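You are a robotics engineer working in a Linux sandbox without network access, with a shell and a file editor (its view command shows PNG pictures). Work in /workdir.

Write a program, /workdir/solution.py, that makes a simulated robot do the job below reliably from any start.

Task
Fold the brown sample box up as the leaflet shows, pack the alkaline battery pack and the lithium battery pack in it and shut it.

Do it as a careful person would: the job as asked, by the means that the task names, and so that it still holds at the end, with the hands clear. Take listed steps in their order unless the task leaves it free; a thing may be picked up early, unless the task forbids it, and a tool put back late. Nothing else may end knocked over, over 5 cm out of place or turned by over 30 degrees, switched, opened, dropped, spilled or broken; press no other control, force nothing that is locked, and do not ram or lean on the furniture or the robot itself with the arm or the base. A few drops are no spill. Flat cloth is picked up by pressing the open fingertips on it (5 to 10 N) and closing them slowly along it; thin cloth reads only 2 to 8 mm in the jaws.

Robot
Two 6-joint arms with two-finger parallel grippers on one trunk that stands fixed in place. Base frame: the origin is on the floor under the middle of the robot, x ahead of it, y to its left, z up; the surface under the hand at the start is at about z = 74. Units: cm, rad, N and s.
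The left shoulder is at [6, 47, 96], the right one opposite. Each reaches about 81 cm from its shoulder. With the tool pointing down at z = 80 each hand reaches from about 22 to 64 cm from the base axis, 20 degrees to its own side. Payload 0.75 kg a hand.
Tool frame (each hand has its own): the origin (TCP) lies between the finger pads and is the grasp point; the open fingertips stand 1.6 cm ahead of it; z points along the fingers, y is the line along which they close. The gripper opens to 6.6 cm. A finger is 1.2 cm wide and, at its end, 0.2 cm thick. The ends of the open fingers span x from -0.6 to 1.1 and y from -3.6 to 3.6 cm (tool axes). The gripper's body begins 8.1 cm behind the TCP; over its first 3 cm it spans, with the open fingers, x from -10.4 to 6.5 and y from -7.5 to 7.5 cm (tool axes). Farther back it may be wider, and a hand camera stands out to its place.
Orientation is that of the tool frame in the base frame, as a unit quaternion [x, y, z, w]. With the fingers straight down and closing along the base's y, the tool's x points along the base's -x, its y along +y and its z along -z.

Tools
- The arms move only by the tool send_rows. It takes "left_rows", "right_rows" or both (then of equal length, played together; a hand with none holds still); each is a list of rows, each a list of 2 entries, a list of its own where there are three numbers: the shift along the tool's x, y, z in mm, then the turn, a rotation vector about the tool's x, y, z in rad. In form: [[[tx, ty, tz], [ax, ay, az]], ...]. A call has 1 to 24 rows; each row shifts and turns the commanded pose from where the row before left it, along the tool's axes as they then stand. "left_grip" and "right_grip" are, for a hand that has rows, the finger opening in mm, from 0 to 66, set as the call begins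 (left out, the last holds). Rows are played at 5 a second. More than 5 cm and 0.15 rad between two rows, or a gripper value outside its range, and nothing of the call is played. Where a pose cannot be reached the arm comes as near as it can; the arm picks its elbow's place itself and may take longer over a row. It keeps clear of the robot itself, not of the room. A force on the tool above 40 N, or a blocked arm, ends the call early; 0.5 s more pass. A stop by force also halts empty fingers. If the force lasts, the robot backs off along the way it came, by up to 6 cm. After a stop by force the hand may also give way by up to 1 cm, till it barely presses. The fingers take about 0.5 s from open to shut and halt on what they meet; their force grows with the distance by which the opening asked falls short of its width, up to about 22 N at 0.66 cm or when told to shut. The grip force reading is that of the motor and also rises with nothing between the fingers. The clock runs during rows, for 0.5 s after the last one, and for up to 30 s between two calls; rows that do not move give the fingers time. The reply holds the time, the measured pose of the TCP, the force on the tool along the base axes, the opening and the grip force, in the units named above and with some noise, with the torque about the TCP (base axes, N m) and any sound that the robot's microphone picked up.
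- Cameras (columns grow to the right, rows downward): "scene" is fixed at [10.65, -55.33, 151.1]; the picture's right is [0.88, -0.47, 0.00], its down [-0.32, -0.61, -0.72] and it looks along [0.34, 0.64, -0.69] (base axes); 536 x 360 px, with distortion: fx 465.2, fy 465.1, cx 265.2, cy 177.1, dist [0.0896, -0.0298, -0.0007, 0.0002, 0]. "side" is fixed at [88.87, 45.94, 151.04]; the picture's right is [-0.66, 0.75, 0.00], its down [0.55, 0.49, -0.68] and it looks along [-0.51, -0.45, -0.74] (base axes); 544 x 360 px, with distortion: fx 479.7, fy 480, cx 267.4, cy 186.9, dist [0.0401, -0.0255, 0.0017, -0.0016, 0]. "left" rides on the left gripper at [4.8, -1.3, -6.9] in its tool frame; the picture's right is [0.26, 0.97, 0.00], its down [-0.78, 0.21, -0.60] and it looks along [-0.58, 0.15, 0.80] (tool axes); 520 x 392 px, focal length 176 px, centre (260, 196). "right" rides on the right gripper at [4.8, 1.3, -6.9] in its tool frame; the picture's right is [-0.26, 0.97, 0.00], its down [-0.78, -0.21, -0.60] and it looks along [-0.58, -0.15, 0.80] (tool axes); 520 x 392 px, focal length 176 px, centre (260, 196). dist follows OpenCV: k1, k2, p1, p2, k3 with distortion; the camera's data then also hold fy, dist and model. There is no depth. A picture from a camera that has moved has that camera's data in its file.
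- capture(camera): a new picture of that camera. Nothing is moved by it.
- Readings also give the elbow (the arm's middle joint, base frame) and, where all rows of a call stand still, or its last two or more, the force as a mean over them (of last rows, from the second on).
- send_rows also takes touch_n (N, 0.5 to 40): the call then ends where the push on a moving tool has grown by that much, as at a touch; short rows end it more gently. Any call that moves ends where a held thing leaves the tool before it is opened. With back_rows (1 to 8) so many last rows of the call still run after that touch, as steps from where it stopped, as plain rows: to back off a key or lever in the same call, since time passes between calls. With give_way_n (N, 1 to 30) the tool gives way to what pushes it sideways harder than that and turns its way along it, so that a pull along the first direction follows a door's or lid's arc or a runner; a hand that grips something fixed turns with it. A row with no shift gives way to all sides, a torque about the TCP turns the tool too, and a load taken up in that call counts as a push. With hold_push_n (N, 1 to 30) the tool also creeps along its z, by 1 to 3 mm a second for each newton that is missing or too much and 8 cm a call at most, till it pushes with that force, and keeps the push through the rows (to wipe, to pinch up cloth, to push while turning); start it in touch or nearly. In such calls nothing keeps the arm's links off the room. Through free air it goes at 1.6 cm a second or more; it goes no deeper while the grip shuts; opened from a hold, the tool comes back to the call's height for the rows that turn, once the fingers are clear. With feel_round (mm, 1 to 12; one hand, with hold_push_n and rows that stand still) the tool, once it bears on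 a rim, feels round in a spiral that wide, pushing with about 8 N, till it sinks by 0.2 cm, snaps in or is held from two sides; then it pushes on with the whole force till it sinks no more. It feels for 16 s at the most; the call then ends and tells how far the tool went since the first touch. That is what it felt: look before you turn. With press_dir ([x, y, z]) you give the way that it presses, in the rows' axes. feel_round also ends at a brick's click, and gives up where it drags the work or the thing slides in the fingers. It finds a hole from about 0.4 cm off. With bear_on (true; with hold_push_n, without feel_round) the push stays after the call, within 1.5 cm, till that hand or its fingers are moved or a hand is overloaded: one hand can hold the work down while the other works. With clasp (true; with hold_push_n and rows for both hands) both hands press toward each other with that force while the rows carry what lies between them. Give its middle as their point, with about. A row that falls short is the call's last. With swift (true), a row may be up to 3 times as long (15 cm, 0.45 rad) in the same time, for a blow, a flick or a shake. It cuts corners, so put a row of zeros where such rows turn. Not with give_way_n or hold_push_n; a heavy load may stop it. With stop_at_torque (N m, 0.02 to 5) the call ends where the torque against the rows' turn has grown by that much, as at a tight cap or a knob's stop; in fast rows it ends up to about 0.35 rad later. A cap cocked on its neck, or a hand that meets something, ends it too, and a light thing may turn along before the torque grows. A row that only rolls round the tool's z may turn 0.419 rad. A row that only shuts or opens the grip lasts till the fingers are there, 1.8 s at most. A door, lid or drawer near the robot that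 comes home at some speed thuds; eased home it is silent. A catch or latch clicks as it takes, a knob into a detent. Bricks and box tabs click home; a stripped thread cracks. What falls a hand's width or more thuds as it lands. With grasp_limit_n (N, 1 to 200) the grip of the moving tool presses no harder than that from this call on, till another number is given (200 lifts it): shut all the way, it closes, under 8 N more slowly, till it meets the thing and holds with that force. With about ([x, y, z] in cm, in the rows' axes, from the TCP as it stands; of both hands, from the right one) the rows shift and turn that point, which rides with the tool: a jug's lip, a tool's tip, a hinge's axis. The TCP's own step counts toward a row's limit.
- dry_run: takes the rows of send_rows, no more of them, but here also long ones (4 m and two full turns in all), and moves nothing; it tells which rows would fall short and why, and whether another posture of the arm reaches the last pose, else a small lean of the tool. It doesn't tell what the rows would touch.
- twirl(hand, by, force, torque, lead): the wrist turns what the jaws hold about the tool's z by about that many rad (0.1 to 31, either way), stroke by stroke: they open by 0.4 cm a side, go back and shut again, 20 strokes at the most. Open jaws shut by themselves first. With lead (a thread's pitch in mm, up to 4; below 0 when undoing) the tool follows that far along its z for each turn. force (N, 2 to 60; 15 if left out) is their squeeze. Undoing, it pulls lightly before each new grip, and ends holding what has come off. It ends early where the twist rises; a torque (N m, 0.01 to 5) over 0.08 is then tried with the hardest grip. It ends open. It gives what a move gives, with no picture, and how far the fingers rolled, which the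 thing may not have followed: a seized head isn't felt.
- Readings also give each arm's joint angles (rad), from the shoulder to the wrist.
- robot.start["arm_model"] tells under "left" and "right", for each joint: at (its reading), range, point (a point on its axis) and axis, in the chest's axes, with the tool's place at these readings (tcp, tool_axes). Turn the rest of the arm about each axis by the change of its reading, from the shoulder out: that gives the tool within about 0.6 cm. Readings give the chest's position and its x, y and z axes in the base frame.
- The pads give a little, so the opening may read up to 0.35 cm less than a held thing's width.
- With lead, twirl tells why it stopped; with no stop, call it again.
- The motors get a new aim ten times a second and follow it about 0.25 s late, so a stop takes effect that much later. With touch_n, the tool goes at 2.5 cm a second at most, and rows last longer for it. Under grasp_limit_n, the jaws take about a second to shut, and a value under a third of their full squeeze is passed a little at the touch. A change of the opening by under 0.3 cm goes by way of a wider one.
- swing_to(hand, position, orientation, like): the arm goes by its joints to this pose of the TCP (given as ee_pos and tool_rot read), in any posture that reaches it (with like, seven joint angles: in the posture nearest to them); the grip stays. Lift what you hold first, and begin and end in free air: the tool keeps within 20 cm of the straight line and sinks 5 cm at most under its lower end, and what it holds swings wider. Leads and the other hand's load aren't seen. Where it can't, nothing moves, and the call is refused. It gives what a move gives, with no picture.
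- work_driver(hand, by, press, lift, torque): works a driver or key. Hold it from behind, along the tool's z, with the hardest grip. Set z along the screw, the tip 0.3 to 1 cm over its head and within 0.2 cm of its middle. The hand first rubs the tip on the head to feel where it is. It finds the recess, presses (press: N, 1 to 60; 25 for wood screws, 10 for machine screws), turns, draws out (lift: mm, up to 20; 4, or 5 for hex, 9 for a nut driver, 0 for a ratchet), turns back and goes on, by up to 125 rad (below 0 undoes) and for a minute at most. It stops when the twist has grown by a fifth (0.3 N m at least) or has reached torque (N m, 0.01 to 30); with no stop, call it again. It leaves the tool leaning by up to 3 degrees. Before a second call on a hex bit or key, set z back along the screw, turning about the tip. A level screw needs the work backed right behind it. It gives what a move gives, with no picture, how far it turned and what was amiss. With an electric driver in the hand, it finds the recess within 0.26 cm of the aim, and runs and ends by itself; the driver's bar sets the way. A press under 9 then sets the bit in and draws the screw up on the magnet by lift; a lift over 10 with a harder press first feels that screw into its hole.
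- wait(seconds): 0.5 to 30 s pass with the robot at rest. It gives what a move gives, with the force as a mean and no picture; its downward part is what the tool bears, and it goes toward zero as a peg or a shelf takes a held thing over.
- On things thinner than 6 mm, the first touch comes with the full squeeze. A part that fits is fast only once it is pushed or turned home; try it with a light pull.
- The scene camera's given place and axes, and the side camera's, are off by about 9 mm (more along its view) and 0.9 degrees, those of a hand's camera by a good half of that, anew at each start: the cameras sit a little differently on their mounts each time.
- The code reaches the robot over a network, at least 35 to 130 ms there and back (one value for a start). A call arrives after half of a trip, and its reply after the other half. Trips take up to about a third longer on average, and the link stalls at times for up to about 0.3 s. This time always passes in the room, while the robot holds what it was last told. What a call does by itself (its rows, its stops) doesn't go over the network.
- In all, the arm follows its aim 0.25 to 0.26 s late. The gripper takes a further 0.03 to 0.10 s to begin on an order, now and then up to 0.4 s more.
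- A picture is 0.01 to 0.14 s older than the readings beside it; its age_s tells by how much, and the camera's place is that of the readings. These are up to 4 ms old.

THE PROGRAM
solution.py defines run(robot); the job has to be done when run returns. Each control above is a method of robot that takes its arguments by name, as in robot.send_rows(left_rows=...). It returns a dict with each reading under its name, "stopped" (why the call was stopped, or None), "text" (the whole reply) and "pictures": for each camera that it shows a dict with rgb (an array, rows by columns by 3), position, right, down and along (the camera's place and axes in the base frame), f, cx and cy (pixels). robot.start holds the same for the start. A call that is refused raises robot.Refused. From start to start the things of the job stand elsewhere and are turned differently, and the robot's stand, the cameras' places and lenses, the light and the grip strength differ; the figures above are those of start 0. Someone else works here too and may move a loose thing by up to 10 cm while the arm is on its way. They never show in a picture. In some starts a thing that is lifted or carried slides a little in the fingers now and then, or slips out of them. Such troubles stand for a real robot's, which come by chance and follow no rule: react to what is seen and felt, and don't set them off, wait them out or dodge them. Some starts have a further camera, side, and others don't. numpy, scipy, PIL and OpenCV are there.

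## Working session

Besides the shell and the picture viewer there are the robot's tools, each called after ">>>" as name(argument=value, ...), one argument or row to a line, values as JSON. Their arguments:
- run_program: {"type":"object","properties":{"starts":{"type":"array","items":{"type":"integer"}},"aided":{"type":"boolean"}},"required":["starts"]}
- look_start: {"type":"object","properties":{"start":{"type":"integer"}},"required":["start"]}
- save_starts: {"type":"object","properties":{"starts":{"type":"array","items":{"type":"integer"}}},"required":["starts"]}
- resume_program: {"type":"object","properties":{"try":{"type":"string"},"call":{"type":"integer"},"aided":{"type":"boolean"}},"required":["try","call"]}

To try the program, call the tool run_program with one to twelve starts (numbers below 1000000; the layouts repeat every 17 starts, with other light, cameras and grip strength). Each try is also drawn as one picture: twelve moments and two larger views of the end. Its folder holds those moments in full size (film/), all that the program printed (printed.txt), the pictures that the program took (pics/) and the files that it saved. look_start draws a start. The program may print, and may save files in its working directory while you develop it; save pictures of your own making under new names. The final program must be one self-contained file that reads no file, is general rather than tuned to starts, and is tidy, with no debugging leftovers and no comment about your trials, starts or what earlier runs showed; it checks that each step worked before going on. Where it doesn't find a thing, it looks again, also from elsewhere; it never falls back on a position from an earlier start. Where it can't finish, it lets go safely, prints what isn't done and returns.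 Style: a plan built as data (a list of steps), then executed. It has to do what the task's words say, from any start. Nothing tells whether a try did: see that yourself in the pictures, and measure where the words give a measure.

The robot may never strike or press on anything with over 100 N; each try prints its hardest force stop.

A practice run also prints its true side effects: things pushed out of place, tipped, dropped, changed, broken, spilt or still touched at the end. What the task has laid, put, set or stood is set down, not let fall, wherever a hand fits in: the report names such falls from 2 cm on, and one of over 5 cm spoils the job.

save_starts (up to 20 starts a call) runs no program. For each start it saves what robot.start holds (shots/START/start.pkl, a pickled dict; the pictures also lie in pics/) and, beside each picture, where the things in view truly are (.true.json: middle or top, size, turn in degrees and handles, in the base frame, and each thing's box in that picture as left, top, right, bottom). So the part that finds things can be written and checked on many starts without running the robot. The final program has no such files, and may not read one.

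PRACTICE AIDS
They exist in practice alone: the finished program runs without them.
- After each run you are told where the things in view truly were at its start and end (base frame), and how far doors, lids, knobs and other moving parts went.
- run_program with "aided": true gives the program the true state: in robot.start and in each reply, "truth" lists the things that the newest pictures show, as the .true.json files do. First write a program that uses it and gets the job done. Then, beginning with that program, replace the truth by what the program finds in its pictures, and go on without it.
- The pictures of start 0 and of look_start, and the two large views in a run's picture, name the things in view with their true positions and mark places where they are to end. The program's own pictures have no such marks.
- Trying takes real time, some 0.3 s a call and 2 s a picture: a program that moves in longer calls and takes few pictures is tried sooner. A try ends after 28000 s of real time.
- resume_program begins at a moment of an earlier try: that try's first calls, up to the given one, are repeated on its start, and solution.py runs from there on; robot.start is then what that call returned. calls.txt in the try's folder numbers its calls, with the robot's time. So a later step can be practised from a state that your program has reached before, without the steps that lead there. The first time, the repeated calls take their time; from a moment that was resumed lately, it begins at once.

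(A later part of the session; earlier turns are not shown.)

```bash
cd /workdir/dev; cat a_geom.py b_arm.py c_world.py
```

```text
"""Fold the sample box, pack both battery packs in it and shut it.

Lengths are in cm, hinge angles in degrees. The box frame has its origin on the
table under the middle of the box's floor, y toward the lid and z up.
"""
import re

import cv2
import numpy as np
from scipy.ndimage import gaussian_filter, map_coordinates
from scipy.optimize import least_squares
from scipy.spatial.transform import Rotation

HANDS = ("left", "right")
TABLE_Z = 74.0
EX, EY, EZ = np.eye(3)


class Failed(Exception):
    """A step could not be done."""


# ---------------------------------------------------------------- geometry

def unit(v):
    v = np.asarray(v, float)
    return v / np.linalg.norm(v)


def skew(v):
    return np.array([[0, -v[2], v[1]], [v[2], 0, -v[0]], [-v[1], v[0], 0]])


def turn(rotvec):
    """Rotation matrix of a rotation vector."""
    k = skew(rotvec)
    a = np.linalg.norm(rotvec)
    if a < 1e-9:
        return np.eye(3) + k
    return np.eye(3) + np.sin(a) / a * k + (1 - np.cos(a)) / a ** 2 * k @ k


def rotvec_of(rot):
    return Rotation.from_matrix(rot).as_rotvec()


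def pose(position=(0, 0, 0), rot=np.eye(3)):
    t = np.eye(4)
    t[:3, :3], t[:3, 3] = rot, position
    return t


def inverse(t):
    return pose(-t[:3, :3].T @ t[:3, 3], t[:3, :3].T)


def apply(t, points):
    return np.asarray(points, float) @ t[:3, :3].T + t[:3, 3]


def about(point, rotvec):
    """The turn by rotvec about an axis through point."""
    rot = turn(rotvec)
    return pose(point - rot @ point, rot)


def nudge(six):
    return pose(six[:3], turn(six[3:]))


def gap(a, b):
    """Shift and turn that lead from pose a to pose b, along the outer axes."""
    return np.r_[b[:3, 3] - a[:3, 3], rotvec_of(b[:3, :3] @ a[:3, :3].T)]


def blend(a, b, share):
    d = gap(a, b) * share
    return pose(a[:3, 3] + d[:3], turn(d[3:]) @ a[:3, :3])


def sind(degrees):
    return np.sin(np.radians(degrees))


def cosd(degrees):
    return np.cos(np.radians(degrees))


# ---------------------------------------------------------------- the blank

CARD = 0.25
SIDE_X, END_Y, EAR_Y, WALL = 8.15, 7.65, 7.38, 3.7
TOP_Y, INNER_Y, LID_Y, FLAP_Y, WING_X = -11.35, -12.05, 11.35, 25.6, 7.8


def both_halves(half):
    return half + [(-x, y) for x, y in reversed(half)]


def blank_panels():
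    """name -> (parent, point on the hinge, hinge axis, outline when flat)."""
    panels = {
        "floor": (None, (0, 0), EX, both_halves([(SIDE_X, -END_Y), (SIDE_X, END_Y)])),
        "front": ("floor", (0, -END_Y), -EX, both_halves([(8.28, TOP_Y), (8.28, -END_Y)])),
        "top": ("front", (0, TOP_Y), -EX, both_halves([(7.88, INNER_Y), (7.93, TOP_Y)])),
        "inner": ("top", (0, INNER_Y), -EX, both_halves(
            [(2.75, -15.42), (2.9, -15.7), (6.1, -15.7), (6.25, -15.42), (7.63, -15.42), (7.88, INNER_Y)])),
        "back": ("floor", (0, END_Y), EX, both_halves([(8.25, END_Y), (8.25, LID_Y)])),
        "lid": ("back", (0, LID_Y), EX, both_halves([(WING_X, LID_Y), (WING_X, FLAP_Y)])),
        "flap": ("lid", (0, FLAP_Y), EX, both_halves([(7.33, FLAP_Y), (6.1, 28.5)])),
    }
    ear = [(8.47, EAR_Y), (11.73, EAR_Y), (11.73, 9.95), (10.72, 11.85), (8.47, 11.85)]
    wing = [(WING_X, 12.05), (8.4, 12.15), (9.2, 12.7), (10.1, 13.75), (10.7, 15.0),
            (10.7, 23.85), (WING_X, 25.0)]
    for s in (1, -1):
        side = [(SIDE_X, -EAR_Y), (11.9, -EAR_Y), (11.9, EAR_Y), (SIDE_X, EAR_Y)]
        panels["side", s] = ("floor", (s * SIDE_X, 0), -s * EY, [(s * x, y) for x, y in side])
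        panels["wing", s] = ("lid", (s * WING_X, 0), -s * EY, [(s * x, y) for x, y in wing])
        for e in (1, -1):
            panels["ear", s, e] = (("side", s), (0, e * EAR_Y), e * EX, [(s * x, e * y) for x, y in ear])
    return panels


PANELS = blank_panels()
NAMES = list(PANELS)
HINGES = NAMES[1:]
SLOTS = [[(s * x, y) for x, y in ((2.68, -7.13), (6.33, -7.13), (6.33, -6.65), (2.68, -6.65))] for s in (1, -1)]


def hinge_point(name):
    return np.array([*PANELS[name][1], CARD / 2])


def panel_poses(angles):
    """Where each panel is carried from its flat place, in the box frame."""
    poses = {"floor": np.eye(4)}
    for name in HINGES:
        parent, _, axis, _ = PANELS[name]
        poses[name] = poses[parent] @ about(hinge_point(name), np.radians(angles.get(name, 0)) * axis)
    return poses


def lineage(name):
    """The hinges between the floor and this panel."""
    return [] if name == "floor" else lineage(PANELS[name][0]) + [name]


# ---------------------------------------------------------------- the arms

JOINTS = [0, 1, 3, 4, 5, 6]
TIP_X, TIP_Z, TIP_HALF = 0.39, 1.6, 0.5


class Chain:
    """Kinematics of one arm, as its motors read."""

    def __init__(self, start, hand):
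        model = start["arm_model"][hand]
        chest = pose(start["chest position"], Rotation.from_matrix(np.transpose(start["chest axes"])).as_matrix())
        self.at = np.array(model["at"])[JOINTS]
        self.low, self.high = np.array(model["range"])[JOINTS].T
        self.points = apply(chest, np.array(model["point"])[JOINTS])
        self.axes = np.array([unit(a) for a in np.array(model["axis"])[JOINTS]]) @ chest[:3, :3].T
        self.tool = chest @ pose(model["tcp"], Rotation.from_matrix(np.transpose(model["tool_axes"])).as_matrix())

    def links(self, q):
        """The tool's pose, and each joint's place and axis."""
        t, points, axes = np.eye(4), [], []
        for point, axis, angle in zip(self.points, self.axes, q - self.at):
            points.append(apply(t, point))
            axes.append(t[:3, :3] @ axis)
            t = t @ about(point, axis * angle)
        return t @ self.tool, np.array(points), np.array(axes)

    def forward(self, q):
        return self.links(q)[0]

    def weight_levers(self, q):
        """How hard the arm's own weight bears on each joint; about 1 at the shoulder at full reach."""
        tool, points, axes = self.links(q)
        middles = (points[1] + points[2]) / 2, (points[2] + points[4]) / 2, (points[4] + tool[:3, 3]) / 2
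        levers = np.zeros(6)
        for middle, last in zip(middles, (1, 2, 5)):
            levers[:last + 1] += (np.cross(middle - points, -EZ) * axes).sum(1)[:last + 1] / 120
        return levers

    def solve(self, target, q):
        """Joint angles near q for a tool pose, and by how much they miss it."""
        scale = np.array([1, 1, 1, 20, 20, 20])
        for _ in range(60):
            tool, points, axes = self.links(q)
            miss = gap(tool, target) * scale
            if np.linalg.norm(miss) < 0.005:
                break
            jac = np.hstack([np.cross(axes, tool[:3, 3] - points), 20 * axes]).T
            step = np.linalg.solve(jac.T @ jac + 0.5 * np.eye(6), jac.T @ miss)
            q = np.clip(q + step * min(1, 0.3 / np.abs(step).max()), self.low + 0.06, self.high - 0.06)
        return q, np.linalg.norm(miss)


# ---------------------------------------------------------------- what the robot knows

def hand_camera_mount(hand):
    s = 1 if hand == "right" else -1
    right, along = unit([-0.2567 * s, 0.9665, 0]), unit([-0.5772, -0.1534 * s, 0.8021])
    down = unit(np.cross(along, right))
    return pose([4.75, 1.3 * s, -6.93], np.column_stack([np.cross(down, along), down, along]))


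class View:
    """One picture, with its lens and the arm's readings when it was taken."""

    def __init__(self, camera, picture, joints, widths):
        self.camera, self.lens, self.joints, self.widths = camera, picture, joints, widths
        self.rgb = picture["rgb"].astype(np.float32)
        self.size = np.array(self.rgb.shape[1::-1])
        self.grey = gaussian_filter(self.rgb.mean(2), 0.7)
        self.warmth = gaussian_filter(self.rgb[..., 0] - self.rgb[..., 2], 0.7)
        tint = -np.diff(np.log(gaussian_filter(self.rgb, (0.7, 0.7, 0)) + 6))
        plain = (np.abs(tint - [0, 0.08]) < [0.1, 0.14]).all(2) & (self.grey > 55)
        self.tint = tint - (np.median(tint[plain], 0) if plain.sum() > 2000 else [0, 0.08])

    def coloured(self, colour):
        """The pixels of a colour, told by red over green and green over blue against the grey table."""
        a, b = self.tint[..., 0], self.tint[..., 1]
        if colour == "brown":
            return (a + b > 0.27) & (a > 0.1) & (a < 0.55) & (b > 0.1) & (b < 0.65)
        return a - 1.5 * np.maximum(b, 0) > 0.2 if colour == "red" else (b < -0.17) & (a < 0.03)

    def pixels(self, points):
        """Pixels of points that are given in the camera's frame."""
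        lens = self.lens
        depth = np.maximum(points[..., 2], 0.3)
        x, y = points[..., 0] / depth, points[..., 1] / depth
        if "dist" in lens:
            k1, k2, p1, p2, k3 = lens["dist"]
            r = np.minimum(x * x + y * y, 1.5)
            g = 1 + r * (k1 + r * (k2 + r * k3))
            x, y = x * g + 2 * p1 * x * y + p2 * (r + 2 * x * x), y * g + p1 * (r + 2 * y * y) + 2 * p2 * x * y
        return np.stack([lens["cx"] + lens["f"] * x, lens["cy"] + lens.get("fy", lens["f"]) * y], -1)

    def rays(self, pixels):
        centre, focal = [self.lens["cx"], self.lens["cy"]], self.lens["f"]
        rays = np.c_[(pixels - centre) / focal, np.ones(len(pixels))]
        rays[:, :2] += (pixels - self.pixels(rays)) / focal
        return rays

    def inside(self, pixels, margin=3):
        return ((pixels > margin) & (pixels < self.size - 1 - margin)).all(-1)


def sample(image, pixels):
    return map_coordinates(image, [pixels[..., 1], pixels[..., 0]], order=1, mode="nearest")


class World:
    """A Kalman filter over the arms' and cameras' errors, the box's pose and its hinges."""

    def __init__(self, start):
        self.chains = {hand: Chain(start, hand) for hand in HANDS}
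        self.fixed = {name: pose(p["position"], Rotation.from_matrix(
            np.column_stack([p["right"], p["down"], p["along"]])).as_matrix())
            for name, p in start["pictures"].items() if name not in HANDS}
        spreads = {"box": [5, 5, 0.15, 0.001, 0.001, 0.3], "hinges": [0.2] * len(HINGES),
                   "jitter": [0.05] * 3 + [0.002] * 3}
        for hand in HANDS:
            spreads[hand, "offsets"] = [0.025, 0.02, 0.02, 0.05, 0.04, 0.05]
            spreads[hand, "sag"] = [1e-4, 0.015, 0.015, 0.02, 0.02, 1e-4]
            spreads[hand] = [0.4, 0.4, 0.6] + [0.007] * 3
        for name in self.fixed:
            spreads[name] = [0.7, 0.7, 1.2] + [0.012] * 3
        ends = np.cumsum([len(s) for s in spreads.values()])
        self.index = {key: np.arange(end - len(s), end) for (key, s), end in zip(spreads.items(), ends)}
        self.spreads = spreads
        self.x = np.zeros(ends[-1])
        self.cov = np.diag(np.concatenate(list(spreads.values())) ** 2)

    def reset(self, index, values, spreads):
        self.x[index] = values
        self.cov[index, :] = self.cov[:, index] = 0
        self.cov[index, index] = np.square(spreads)

    def place_box(self, x, y, yaw, shift=3.0, twist=0.15):
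        self.reset(self.index["box"][[0, 1, 5]], [x, y, yaw], [shift, shift, twist])

    def box_may_have_moved(self, shift, twist):
        index = self.index["box"][[0, 1, 5]]
        self.cov[index, index] += np.square([shift, shift, twist])

    def expect(self, name, angle, spread):
        self.reset(self.index["hinges"][[HINGES.index(name)]], [angle], [spread])

    def part(self, key, x=None):
        return (self.x if x is None else x)[self.index[key]]

    def angles(self, x=None):
        return dict(zip(HINGES, self.part("hinges", x)))

    def box(self, x=None):
        b = self.part("box", x)
        return pose(b[:3] + TABLE_Z * EZ, turn([b[3], b[4], 0]) @ turn(b[5] * EZ))

    def joint_errors(self, hand, q, x=None):
        return self.part((hand, "offsets"), x) + self.part((hand, "sag"), x) * self.chains[hand].weight_levers(q)

    def tool(self, hand, q, x=None):
        """Where the tool truly is at these readings."""
        return self.chains[hand].forward(q + self.joint_errors(hand, q, x))

    def readings_for(self, hand, target, q):
        """The readings, near q, at which the tool truly is at target, and the miss."""
        errors = self.joint_errors(hand, q)
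        true, miss = self.chains[hand].solve(target, q + errors)
        return true - self.joint_errors(hand, true - errors), miss

    def mount(self, hand, x=None):
        return hand_camera_mount(hand) @ nudge(self.part(hand, x))

    def camera(self, view, x=None):
        name = view.camera
        if name in HANDS:
            t = self.tool(name, view.joints[name], x) @ self.mount(name, x)
        else:
            t = self.fixed[name] @ nudge(self.part(name, x))
        return t @ nudge(self.part("jitter", x))

    def step(self, x, jac, residuals, weights):
        """One Gauss-Newton step from x, with the filter's state as the prior."""
        info = jac.T @ (jac * weights[:, None])
        cov = np.linalg.solve(np.eye(len(x)) + self.cov @ info, self.cov)
        return self.x + cov @ (info @ (x - self.x) - jac.T @ (weights * residuals)), (cov + cov.T) / 2


def finger_edges(width):
    """Points on the fingers' outline as the hand camera sees it, their tangents, and a point within."""
    points, tangents, within = [], [], []
    for s in (1, -1):
        near = np.array([TIP_X + TIP_HALF, s * (width / 2 - 0.04), TIP_Z])
        far = near - 2 * TIP_HALF * EX
        up_near, up_far = np.array([0.189, s * 0.477, -1]), np.array([-0.332, s * 0.084, -1])
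        for a, b in ((0.8 * near + 0.2 * far, 0.2 * near + 0.8 * far), (near + 0.3 * up_near, near + 2.2 * up_near),
                     (far + 0.3 * up_far, far + 2.8 * up_far)):
            points += list(np.linspace(a, b, 10))
            tangents += [b - a] * 10
            within += [(near + far + up_near + up_far) / 2] * 10
    return np.array(points), np.array(tangents), np.array(within)


def edge_normals(view, to_camera, points, tangents, outward):
    """Pixels of edge points, and the edges' normals in the picture."""
    pixels = view.pixels(apply(to_camera, points))
    along = view.pixels(apply(to_camera, points + 0.02 * tangents)) - pixels
    normals = along[:, ::-1] * [1, -1] / (np.linalg.norm(along, axis=1)[:, None] + 1e-9)
    out = view.pixels(apply(to_camera, points + 0.02 * outward)) - pixels
    return pixels, normals * np.where((out * normals).sum(1) < 0, -1, 1)[:, None]


def calibrate_mount(world, view):
    """Find how a hand camera sits on its gripper from the open fingers in its picture."""
    hand = view.camera
    points, tangents, within = finger_edges(view.widths[hand])
    light = gaussian_filter(view.rgb.max(2), 0.6)
    shade = np.log(light + 25)
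    to_camera = inverse(hand_camera_mount(hand))
    _, normals = edge_normals(view, to_camera, points, tangents, points - within)
    sideways = np.arange(-1.6, 1.6, 0.08)
    shifts = np.stack(np.meshgrid(sideways, sideways, np.arange(-2, 2.1, 0.25)), -1).reshape(-1, 3)
    pixels = view.pixels(apply(to_camera, points) - shifts[:, None])
    contrast = sample(shade, pixels + 2.5 * normals) - sample(shade, pixels - 2.5 * normals)
    x = world.x.copy()
    x[world.index[hand][:3]] = shifts[np.minimum(contrast, 0.5).mean(1).argmax()]
    for reach in (6, 4, 3, 2, 2):
        pixels, normals = edge_normals(view, inverse(world.mount(hand, x)), points, tangents, points - within)
        offsets = np.arange(-reach, reach + 0.01, 0.1)
        line = pixels[:, None] + normals[:, None] * offsets[:, None]
        rise = sample(light, line + normals[:, None]) - sample(light, line - normals[:, None])
        miss = -offsets[rise.argmax(1)]
        jac = np.zeros((len(points), len(x)))
        for i in world.index[hand]:
            moved = view.pixels(apply(inverse(world.mount(hand, x + 1e-4 * (np.arange(len(x)) == i))), points))
            jac[:, i] = ((moved - pixels) * normals).sum(1) / 1e-4
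        found = rise.max(1) > 10
        x, cov = world.step(x, jac, miss, found / (1 + (3 * miss / reach) ** 2) / 0.7 ** 2)
    if np.mean(found & (np.abs(miss) < 0.8)) < 0.7:
        return False
    world.x, world.cov = x, cov
    return True
```

```bash
cd /workdir/dev; cat d_fit.py e_move.py
```

```text
# ---------------------------------------------------------------- seeing the box

GRID = 20


def flat_labels():
    """A map of the flat blank: which panel lies at each place, or -1."""
    labels = np.full((50 * GRID, 28 * GRID), -1, np.int32)
    for i, outline in [(i, PANELS[n][3]) for i, n in enumerate(NAMES)] + [(-1, slot) for slot in SLOTS]:
        corners = np.round(((np.array(outline) + [14, 18]) * GRID - 0.5) * 16).astype(np.int32)
        cv2.fillPoly(labels, [corners], i, shift=4)
    return labels


LABELS = flat_labels()


def label_at(points):
    cells = np.clip(np.nan_to_num((points[..., :2] + [14, 18]) * GRID), 0, [28 * GRID - 1, 50 * GRID - 1]).astype(int)
    return LABELS[cells[..., 1], cells[..., 0]]


def blank_edges():
    """Points along all panels' edges: place, tangent, outward way, panel, and the panel joined there or -1."""
    rows = []
    for i, name in enumerate(NAMES):
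        for outline in [PANELS[name][3]] + (SLOTS if name == "floor" else []):
            corners = np.c_[np.array(outline, float), np.zeros(len(outline))]
            for a, b in zip(corners, np.roll(corners, -1, 0)):
                count = int(np.linalg.norm(b - a) / 0.4)
                for share in (np.arange(count) + 0.5) / max(count, 1) if count > 1 else ():
                    point, tangent = a + share * (b - a), unit(b - a)
                    out = np.cross(tangent, EZ)
                    out = -out if label_at(point + 0.1 * out) == i else out
                    rows.append((point, tangent, out, i, label_at(point + 0.1 * out)))
    return [np.array(column) for column in zip(*rows)]


EDGE_POINTS, EDGE_TANGENTS, EDGE_OUT, EDGE_PANEL, EDGE_JOINED = blank_edges()
CARRIED_BY = np.array([[hinge in lineage(name) for hinge in HINGES] for name in NAMES])


def first_hit(poses, eye, points):
    """For rays from the eye through points: the first panel hit (or -1), and how far along (1 at the point)."""
    panel, share = np.full(len(points), -1), np.full(len(points), np.inf)
    for i, name in enumerate(NAMES):
        back = inverse(poses[name])
        origin, rays = apply(back, eye), (points - eye) @ back[:3, :3].T
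        face = CARD if origin[2] > CARD / 2 else 0
        t = (face - origin[2]) / np.where(np.abs(rays[:, 2]) < 1e-9, 1e-9, rays[:, 2])
        hit = (t > 0) & (t < share) & (label_at(origin + t[:, None] * rays) == i)
        panel[hit], share[hit] = i, t[hit]
    return panel, share


def gripper_hulls(width):
    """Convex pieces that cover a gripper, in its tool frame: two fingers, the body and its bracket."""
    def slab(xs, ys, z):
        return [(x, y, z) for x in xs for y in ys]
    fingers = [slab((-0.15, 0.9), (s * width / 2, s * (width / 2 + 0.2)), TIP_Z)
               + slab((-2.3, 2.1), (s * width / 2, s * (width / 2 + 2.8)), -4.0)
               + slab((-2.3, 2.1), (s * width / 2, s * (width / 2 + 2.8)), -8.1) for s in (1, -1)]
    body = slab((-4, 4), (-7.5, 7.5), -8.1) + slab((-4, 4), (-7.5, 7.5), -11) + slab((-4, 4), (-3, 3), -22)
    bracket = slab((-10.4, -4), (-2.5, 2.5), -7.5) + slab((-10.4, -4), (-2.5, 2.5), -13)
    return [np.array(piece) for piece in fingers + [body, bracket]]


def robot_mask(world, view, margin=4):
    """The part of a picture that the grippers and forearms may cover."""
    mask = np.zeros(view.grey.shape, np.uint8)
    to_camera = inverse(world.camera(view))
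    cube = np.array([(x, y, z) for x in (-1, 1) for y in (-1, 1) for z in (-1, 1)])
    for hand in HANDS:
        hulls = gripper_hulls(view.widths[hand])
        if hand == view.camera:
            pieces = [apply(inverse(world.mount(hand)), hull) for hull in hulls[:2]]
        else:
            tool = to_camera @ world.tool(hand, view.joints[hand])
            joints = apply(to_camera, world.chains[hand].links(view.joints[hand])[1])
            pieces = [apply(tool, hull) for hull in hulls]
            pieces += [np.vstack([joints[a] + 3.5 * cube, joints[b] + 3.5 * cube]) for a, b in ((1, 2), (2, 4))]
        for piece in pieces:
            dense = np.concatenate([(piece[:, None] * t + piece * (1 - t)).reshape(-1, 3) for t in (0, 0.15, 0.3, 0.5)])
            dense = dense[dense[:, 2] > 1]
            if len(dense):
                outline = cv2.convexHull(np.clip(view.pixels(dense), -3000, 3000).round().astype(np.int32))
                cv2.fillConvexPoly(mask, outline, 1)
    return cv2.dilate(mask, np.ones((2 * margin + 1,) * 2))


class Edges:
    """The box's edges that a view should show in a given state."""

    def __init__(self, world, view, x, mask):
        self.view, self.mask = view, mask
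        self.to_camera = inverse(world.camera(view, x)) @ world.box(x)
        self.poses = poses = panel_poses(world.angles(x))
        eye = inverse(self.to_camera)[:3, 3]
        stack = np.array([poses[name] for name in NAMES])
        height = ((eye - stack[:, :3, 3]) * stack[:, :3, 2]).sum(1) - CARD / 2
        keep = EDGE_JOINED < EDGE_PANEL
        panel, joined = EDGE_PANEL[keep], EDGE_JOINED[keep]
        rots = stack[panel, :3, :3]
        flat = EDGE_POINTS[keep] + CARD * (height[panel] > 0)[:, None] * EZ
        points, tangents, out = (np.einsum("nij,nj->ni", rots, v) for v in (flat, EDGE_TANGENTS[keep], EDGE_OUT[keep]))
        points += stack[panel, :3, 3]
        pixels, normals = edge_normals(view, self.to_camera, points, tangents, out)
        distance = np.linalg.norm(points - eye, axis=1)
        depth = apply(self.to_camera, points)[:, 2]
        across = np.cross(tangents, (points - eye) / distance[:, None])
        across *= np.sign((across * out).sum(1))[:, None] / (np.linalg.norm(across, axis=1)[:, None] + 1e-9)
        beyond, beyond_at = first_hit(poses, eye, points + 0.2 * across)
        front_at = first_hit(poses, eye, points - 0.05 * across)[1]
        seen = (depth > 3) & view.inside(pixels) & (sample(mask, pixels) == 0)
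        seen &= (np.minimum(front_at, beyond_at) > 1 - 0.6 / distance)
        bend = (rots[:, :, 2] * stack[joined, :3, 2]).sum(1)
        crease = (joined >= 0) & (bend > cosd(12)) & (height[panel] > 0)
        kind = np.where(crease, CREASE, np.where(beyond < 0, OUTLINE, SEAM))
        self.points, self.pixels, self.normals, self.panel, self.kind, self.depth = (
            a[seen] for a in (points, pixels, normals, panel, kind, depth))

    def strength(self, offsets):
        """How well the picture shows each edge at these offsets along its normal; 1 is barely."""
        view, normals = self.view, self.normals[:, None]
        line = self.pixels[:, None] + normals * offsets[:, None]
        step = np.abs(sample(view.grey, line - normals) - sample(view.grey, line + normals))
        brown = sample(view.warmth, line - 2.5 * normals) > 0.33 * (sample(view.grey, line - 2.5 * normals) + 10)
        outline = (sample(view.warmth, line - normals) - sample(view.warmth, line + normals)) * brown
        wide = np.clip(0.3 * view.lens["f"] / self.depth, 1.5, 6)[:, None, None] * normals
        valley = np.minimum(sample(view.grey, line - wide), sample(view.grey, line + wide)) - sample(view.grey, line)
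        kind = self.kind[:, None]
        strength = np.where(kind == OUTLINE, outline / 9, np.where(kind == CREASE, valley / 3, step / 5))
        return strength * view.inside(line) * (sample(self.mask, line) == 0)

    def jacobian(self, world, x):
        """How each edge moves along its normal with the state."""
        view, jac = self.view, np.zeros((len(self.points), len(x)))
        in_camera = apply(self.to_camera, self.points)
        pull = np.stack([((view.pixels(in_camera + 1e-3 * e) - self.pixels) * self.normals).sum(1) / 1e-3
                         for e in np.eye(3)], 1) @ self.to_camera[:3, :3]
        wrench = np.c_[pull, np.cross(self.points, pull)]
        keys = ["box", "jitter", view.camera] + [(view.camera, k) for k in ("offsets", "sag") if view.camera in HANDS]
        back = inverse(self.to_camera)
        for i in np.concatenate([world.index[key] for key in keys]):
            y = x + 1e-5 * (np.arange(len(x)) == i)
            moved = back @ inverse(world.camera(view, y)) @ world.box(y)
            jac[:, i] = wrench @ np.r_[moved[:3, 3], moved[2, 1], moved[0, 2], moved[1, 0]] / 1e-5
        for k, name in enumerate(HINGES):
            t = self.poses[name]
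            axis = t[:3, :3] @ PANELS[name][2]
            twist = np.r_[np.cross(apply(t, hinge_point(name)), axis), axis] * np.pi / 180
            jac[:, world.index["hinges"][k]] = wrench @ twist * CARRIED_BY[self.panel, k]
        return jac


OUTLINE, CREASE, SEAM = range(3)


def fit_box(world, view, x=None):
    """Fit the model to a picture. Gives the state, its covariance and the share of the edges that were found."""
    world.reset(world.index["jitter"], 0, world.spreads["jitter"])
    mask = robot_mask(world, view)
    x = world.x.copy() if x is None else x
    cov, share = world.cov, 0.0
    for limit in (30, 24, 16, 10, 6, 4, 3, 2.5):
        edges = Edges(world, view, x, mask)
        if len(edges.points) < 25:
            return x, cov, 0.0
        jac = edges.jacobian(world, x)
        doubt = np.sqrt(np.einsum("ni,ij,nj->n", jac, world.cov, jac))
        reach = np.clip(2.5 * doubt, 2.5, limit)
        offsets = np.arange(-limit, limit + 0.01, 0.25)
        strength = np.minimum(edges.strength(offsets), np.inf if limit < 8 else 4)
        strength = strength * (np.abs(offsets) <= reach[:, None]) * (1 - 0.4 * (offsets / reach[:, None]) ** 2 * (limit > 4))
        miss = -offsets[strength.argmax(1)]
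        found = (strength.max(1) > 1) & (np.abs(miss) < reach - 0.2) & ((edges.kind == OUTLINE) | (reach < 8))
        spread = np.hypot(1.2, 0.15 * view.lens["f"] / edges.depth) * np.where(edges.kind == OUTLINE, 1, 1.5)
        residuals = miss
        for _ in range(3):
            weights = found / spread ** 2 / (1 + (residuals / np.maximum(reach / 4, 0.8)) ** 2)
            new, cov = world.step(x, jac, miss, weights)
            residuals = miss + jac @ (new - x)
        x = new
        sure = edges.kind == OUTLINE
        share = (found & (np.abs(residuals) < 1.5))[sure].sum() / max(sure.sum(), 20)
    return x, cov, share


def agreement(world, view, x):
    """How much speaks for a state: card where the picture is brown, and edges where it has them."""
    mask = robot_mask(world, view)
    edges = Edges(world, view, x, mask)
    back = inverse(edges.to_camera)
    pixels = np.stack(np.meshgrid(*[np.arange(2, size, 4) for size in view.size]), -1).reshape(-1, 2)
    pixels = pixels[(sample(mask, pixels) == 0) & (sample(view.grey, pixels) > 25)]
    on_card = first_hit(edges.poses, back[:3, 3], apply(back, view.rays(pixels)))[0] >= 0
    brown = sample(view.coloured("brown").astype(np.uint8), pixels[on_card]) > 0
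    area = (4 * np.linalg.norm(back[:3, 3]) / view.lens["f"]) ** 2 * np.where(brown, 1, -1).sum()
    found = edges.strength(np.arange(-1.5, 1.6, 0.5)).max(1, initial=0) > 1
    return area + (np.array([0.3, 0.08, 0.25])[edges.kind] * np.where(found, 1, -1)).sum()


def weigh(world, views, suppose):
    """Fit the views after suppose() has changed the state. Gives the agreement, the best share found and the state."""
    kept = world.x.copy(), world.cov.copy()
    suppose()
    total, best = 0.0, 0.0
    for view in views:
        x, cov, share = fit_box(world, view)
        total, best = total + agreement(world, view, x), max(best, share)
        if share > 0.4:
            world.x, world.cov = x, cov
    state, (world.x, world.cov) = (world.x, world.cov), kept
    return total, best, state


# ---------------------------------------------------------------- searching the table

CELL = 0.5
MAP = np.stack(np.meshgrid(np.arange(5, 80, CELL), np.arange(-70, 70, CELL), indexing="ij"), -1)
PACK = np.array([10.8, 5.0, 1.9])
PACK_CORNERS = np.array([(x, y, z) for z in (1, -1) for x, y in ((1, 1), (1, -1), (-1, -1), (-1, 1))]) * PACK / 2


def from_above(world, view, colour, height):
    """A map of a level plane: 1 where the view shows the colour, -1 where it shows another, 0 where it is blind."""
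    points = apply(inverse(world.camera(view)), np.dstack([MAP, np.full(MAP.shape[:2], TABLE_Z + height)]))
    pixels = view.pixels(points)
    seen = view.inside(pixels) & (points[..., 2] > 3) & (sample(robot_mask(world, view), pixels) == 0)
    found = (sample(view.coloured(colour).astype(np.float32), pixels) > 0.5).astype(np.uint8)
    found = cv2.morphologyEx(found, cv2.MORPH_CLOSE, np.ones((5, 5)))
    return seen * (2 * found.astype(np.float32) - 1)


def matches(evidence, outlines, rim):
    """For each place on the map, the area that speaks for these outlines there and for a rim of another colour."""
    half = int((max(np.abs(outline).max() for outline in outlines) + rim) / CELL) + 2
    shape = np.zeros((2 * half + 1,) * 2, np.uint8)
    for outline in outlines:
        cv2.fillPoly(shape, [np.round(8 * (outline[:, 1::-1] / CELL + half)).astype(np.int32)], 1, shift=3)
    shape = 2 * shape.astype(np.float32) - cv2.dilate(shape, np.ones((2 * int(rim / CELL) + 1,) * 2))
    return CELL ** 2 * cv2.filter2D(evidence, -1, shape, borderType=cv2.BORDER_CONSTANT)


def peak(scores, yaws):
    k, i, j = np.unravel_index(scores.argmax(), scores.shape)
    return (*MAP[i, j], yaws[k])


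def find_box(world, views, yaws):
    """Search the views for the box in its present shape, at these turns. Tells whether it was found beyond doubt."""
    poses, centre = panel_poses(world.angles()), world.box()[:3, 3]
    panels = [apply(poses[name], np.c_[PANELS[name][3], np.zeros(len(PANELS[name][3]))]) for name in NAMES]
    scores = np.zeros((len(yaws), *MAP.shape[:2]), np.float32)
    for view in views:
        evidence, eye = from_above(world, view, "brown", 0), world.camera(view)[:3, 3] - centre
        for score, yaw in zip(scores, yaws):
            turned = [panel @ turn(yaw * EZ).T for panel in panels]
            score += matches(evidence, [eye + (p - eye) / np.maximum(1 - p[:, 2:] / eye[2], 0.4) for p in turned], 2.5)
    first = peak(scores, yaws)
    reverse = np.cos(yaws - first[2]) < 0
    places = [first] + ([peak(scores[reverse], yaws[reverse])] if reverse.any() else [])
    results = [weigh(world, views, lambda place=place: world.place_box(*place, 1.5, 0.06)) for place in places]
    results.sort(key=lambda result: -result[0])
    if results[0][1] < 0.6 or results[0][0] < 100 + max([0] + [result[0] for result in results[1:]]):
        return False
    world.x, world.cov = results[0][2]
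    return True


def find_pack(world, views, colour):
    """The pose of a pack that lies flat, from the view that shows it best, or None."""
    yaws, best, place = np.radians(np.arange(0, 180, 6)), 25.0, None
    within = (np.abs(MAP - [44, 5]) < [25, 52]).all(2)
    for view in views:
        evidence = from_above(world, view, colour, PACK[2] - 0.3)
        evidence = np.maximum(evidence, 0.2 * evidence)
        scores = np.array([matches(evidence, [PACK_CORNERS[:4] @ turn(yaw * EZ).T], 2.0) * within for yaw in yaws])
        if scores.max() > best:
            best, (x, y, yaw) = scores.max(), peak(scores, yaws)
            place = pose((x, y, TABLE_Z + PACK[2] / 2), turn(yaw * EZ))
    return place


def fit_pack(world, view, colour, place, spreads):
    """Fit a pack's pose to its outline; spreads tell how far it may be off along and about its axes. None if unseen."""
    to_camera, spreads = inverse(world.camera(view)), np.array(spreads)

    def outline(shift):
        pixels = view.pixels(apply(to_camera @ place @ nudge(shift * spreads), PACK_CORNERS))
        return pixels[cv2.convexHull(pixels.astype(np.float32), returnPoints=False)[:, 0]]

    def beyond(shift, points):
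        corners = outline(shift)
        normals = (np.roll(corners, -1, 0) - corners)[:, ::-1] * [1, -1]
        return (((points[:, None] - corners) * normals).sum(2) / (np.linalg.norm(normals, axis=1) + 1e-9)).max(1)

    blob = cv2.medianBlur(view.coloured(colour).astype(np.uint8), 3)
    points = np.argwhere(blob)[:, ::-1]
    points = points[beyond(np.zeros(6), points) < 1.8 * view.lens["f"] / apply(to_camera, place[:3, 3])[2]]
    if len(points) < 150:
        return None
    rim = np.zeros_like(blob)
    cv2.polylines(rim, [cv2.convexHull(points.astype(np.int32))], True, 1)
    points = np.argwhere(rim & cv2.dilate(blob, np.ones((3, 3))) & (robot_mask(world, view, 2) == 0))[:, ::-1]
    points, shift = points[view.inside(points)], np.zeros(6)
    for scale in (6, 2, 1) if len(points) > 60 else ():
        shift = least_squares(lambda shift: np.r_[0.3 * beyond(shift, points), shift], shift, loss="cauchy", f_scale=0.3 * scale).x
    if (np.abs(beyond(shift, points)) < 2.5).sum() < max(60, 0.6 * len(points)):
        return None
    return place @ nudge(shift * spreads)

# ---------------------------------------------------------------- moving

STIFFNESS = np.array([150, 265, 230, 40, 50, 30]) * 100.0    # N cm / rad
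FRICTION = np.radians([0.2, 0.35, 0.58, 0.3, 0.33, 0.3])
LOADED_FRICTION = np.radians([0, 1.0, 0, 0, 0, 0])
DROOP = np.radians([0, 1.4, 0.9, 0, 0, 0])


class Aim:
    """A pose that a tool is to truly reach, at so many cm a row, pressing with a force (N, base axes)."""

    def __init__(self, tool, pace=3.0, press=(0, 0, 0), by_joints=False):
        self.tool, self.pace, self.press, self.by_joints = tool, pace, np.array(press, float), by_joints


class Arm:
    """Turns aims into rows, leading each joint by the angle that its friction holds it back."""

    def __init__(self, world, hand, q):
        self.world, self.hand, self.chain = world, hand, world.chains[hand]
        self.lag = np.zeros((2, 6))
        self.restart(q, self.chain.forward(q))

    def restart(self, q, command):
        self.q, self.command, self.way, self.press = q, command, np.zeros(6), np.zeros(3)

    def lead(self, q, way, press):
        levers = self.chain.weight_levers(q)
        tool, points, axes = self.chain.links(q)
        torque = np.cross(axes, apply(tool, [TIP_X, 0, TIP_Z]) - points) @ press
        learnt = (self.lag[0] * (1 - way) + self.lag[1] * (1 + way)) / 2
        return way * (FRICTION + LOADED_FRICTION * np.abs(levers)) - DROOP * levers + learnt + torque / STIFFNESS

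    def posture(self, tool):
        """The readings for a tool pose, with the elbow up and the wrist bent down, and the miss."""
        heading = np.arctan2(*(tool[:2, 3] - self.chain.points[0, :2])[::-1])
        roll = (heading - np.arctan2(*-tool[1::-1, 0]) + np.pi) % (2 * np.pi) - np.pi
        sign = self.chain.axes[0, 2]
        guess = np.array([sign * heading, 0.3, 1.2, 0, 1.4, sign * np.clip(roll, -2.6, 2.6)])
        return self.world.readings_for(self.hand, tool, guess)

    def stations(self, aims, q):
        """The joint readings and force for each row along the aims."""
        here, press, out = self.world.tool(self.hand, q), self.press, []
        for aim in aims:
            d = gap(here, aim.tool)
            if aim.by_joints:
                goal, miss = self.posture(aim.tool)
                if miss > 0.3:
                    raise Failed(f"the {self.hand} hand cannot reach {np.round(aim.tool[:3, 3], 1)}")
                count = int(max(np.linalg.norm(d[:3]) / aim.pace, np.abs(goal - q).max() / 0.125)) + 1
                out += [(p, aim.press) for p in np.linspace(q, goal, count + 1)[1:]]
                here, press, q = aim.tool, aim.press, goal
                continue
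            count = int(np.ceil(max(np.linalg.norm(d[:3]) / aim.pace, np.linalg.norm(d[3:]) / min(0.11, 0.1 * aim.pace),
                                    np.linalg.norm(aim.press - press) / 4, 0.5)))
            for share in np.arange(1, count + 1) / count:
                q, miss = self.world.readings_for(self.hand, blend(here, aim.tool, share), q)
                if miss > 0.3:
                    raise Failed(f"the {self.hand} hand cannot reach {np.round(aim.tool[:3, 3], 1)}")
                out.append((q, press + share * (aim.press - press)))
            here, press = aim.tool, aim.press
        return out

    def commands(self, stations, q):
        """The commanded poses that bring the arm from readings q through the stations."""
        out, way = [], self.way
        for target, press in stations:
            way = np.clip(way + (target - q) / 0.001, -1, 1)
            q = target
            out.append((self.chain.forward(q + self.lead(q, way, press)), q, way, press))
        return out

    def learn(self, before, q):
        """Take in how far the joints that just ran freely have fallen short."""
        ran = (np.abs(self.way) == 1) & ((q - before) * self.way > 0.004)
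        short = np.clip(self.q - q, -0.01, 0.01) * ran
        self.lag += 0.5 * short * np.array([self.way < 0, self.way > 0])


def row_between(a, b):
    step = inverse(a) @ b
    return [(10 * step[:3, 3]).tolist(), rotvec_of(step[:3, :3]).tolist()]


class Rig:
    """The robot, driven by true poses."""

    def __init__(self, robot):
        self.robot, self.carrying, self.clicks = robot, False, 0
        self.world = World(robot.start)
        self.read(robot.start)
        self.arms = {hand: Arm(self.world, hand, self.joints[hand]) for hand in HANDS}

    def read(self, reply):
        self.reply = reply
        self.clicks += str(reply.get("heard")).count("click")
        self.joints = {hand: np.array(reply[hand + "_joint angles"])[JOINTS] for hand in HANDS}
        self.widths = {hand: reply[hand + "_gripper_width"] for hand in HANDS}

    def tool(self, hand):
        return self.world.tool(hand, self.joints[hand])

    def measured(self, hand):
        return pose(self.reply[hand + "_ee_pos"], Rotation.from_quat(self.reply[hand + "_tool_rot"]).as_matrix())

    def wait(self, seconds):
        self.read(self.robot.wait(seconds=seconds))

    def view(self, camera):
        return View(camera, self.robot.capture(camera=camera)["pictures"][camera], self.joints, self.widths)

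    def swing(self, hand, target):
        """Go through free air by the joints; afterwards the commanded pose is known."""
        arm = self.arms[hand]
        q, _ = arm.posture(target)
        command = arm.chain.forward(q)
        self.read(self.robot.swing_to(hand=hand, position=command[:3, 3].tolist(),
                                      orientation=Rotation.from_matrix(command[:3, :3]).as_quat().tolist(),
                                      like=np.insert(q, 2, 0).tolist()))
        arm.restart(q, command)

    def move(self, aims, grips=None, free=False, **options):
        """Play {hand: [Aim, ...]} together; grips gives {hand: opening in cm}."""
        plans = {hand: arm.commands(arm.stations(aims[hand], self.joints[hand]), self.joints[hand]) if hand in aims
                 else [(arm.command, arm.q, arm.way, arm.press)] for hand, arm in self.arms.items()}
        rows = [{hand: plan[min(i, len(plan) - 1)] for hand, plan in plans.items()}
                for i in range(max(len(plan) for plan in plans.values()))]
        options.update({hand + "_grip": 10 * width for hand, width in (grips or {}).items()})
        while rows:
            before, rows = self.joints, self.shortened(rows)
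            hands = [hand for hand in HANDS if hand in aims or not np.allclose(rows[-1][hand][0], self.arms[hand].command)]
            rows = rows[self.play(hands, rows[:24], options):]
            for hand in aims if free else ():
                self.arms[hand].learn(before[hand], self.joints[hand])

    def shortened(self, rows):
        """The same rows, with those that are too long cut up."""
        last, out = {hand: arm.command for hand, arm in self.arms.items()}, []
        for row in rows:
            steps = [gap(last[hand], state[0]) for hand, state in row.items()]
            count = int(max(max(np.linalg.norm(d[:3]) / 4.8, np.linalg.norm(d[3:]) / 0.145) for d in steps)) + 1
            for share in np.arange(1, count + 1) / count:
                out.append({hand: (blend(last[hand], state[0], share), *state[1:]) for hand, state in row.items()})
            last = {hand: state[0] for hand, state in row.items()}
        return out

    def play(self, hands, rows, options):
        """Send rows and tell how many were done. Card that slides out between the fingers only interrupts them."""
        call = dict(options)
        for hand in hands:
            arm = self.arms[hand]
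            call[hand + "_rows"] = []
            for row in rows:
                call[hand + "_rows"].append(row_between(arm.command, row[hand][0]))
                arm.command, arm.q, arm.way, arm.press = row[hand]
        self.read(self.robot.send_rows(**call))
        trouble = self.reply["stopped"] or ("out of reach" in self.reply["text"] and "out of reach")
        if not trouble:
            return len(rows)
        for hand in HANDS if self.reply["stopped"] else hands:
            self.arms[hand].restart(self.joints[hand], self.measured(hand))
        row = re.search(r"row (\d+).*left the tool", trouble)
        if row is None or self.carrying:
            raise Failed(f"a move was stopped: {trouble}")
        return min(int(row[1]), len(rows)) - 1
```

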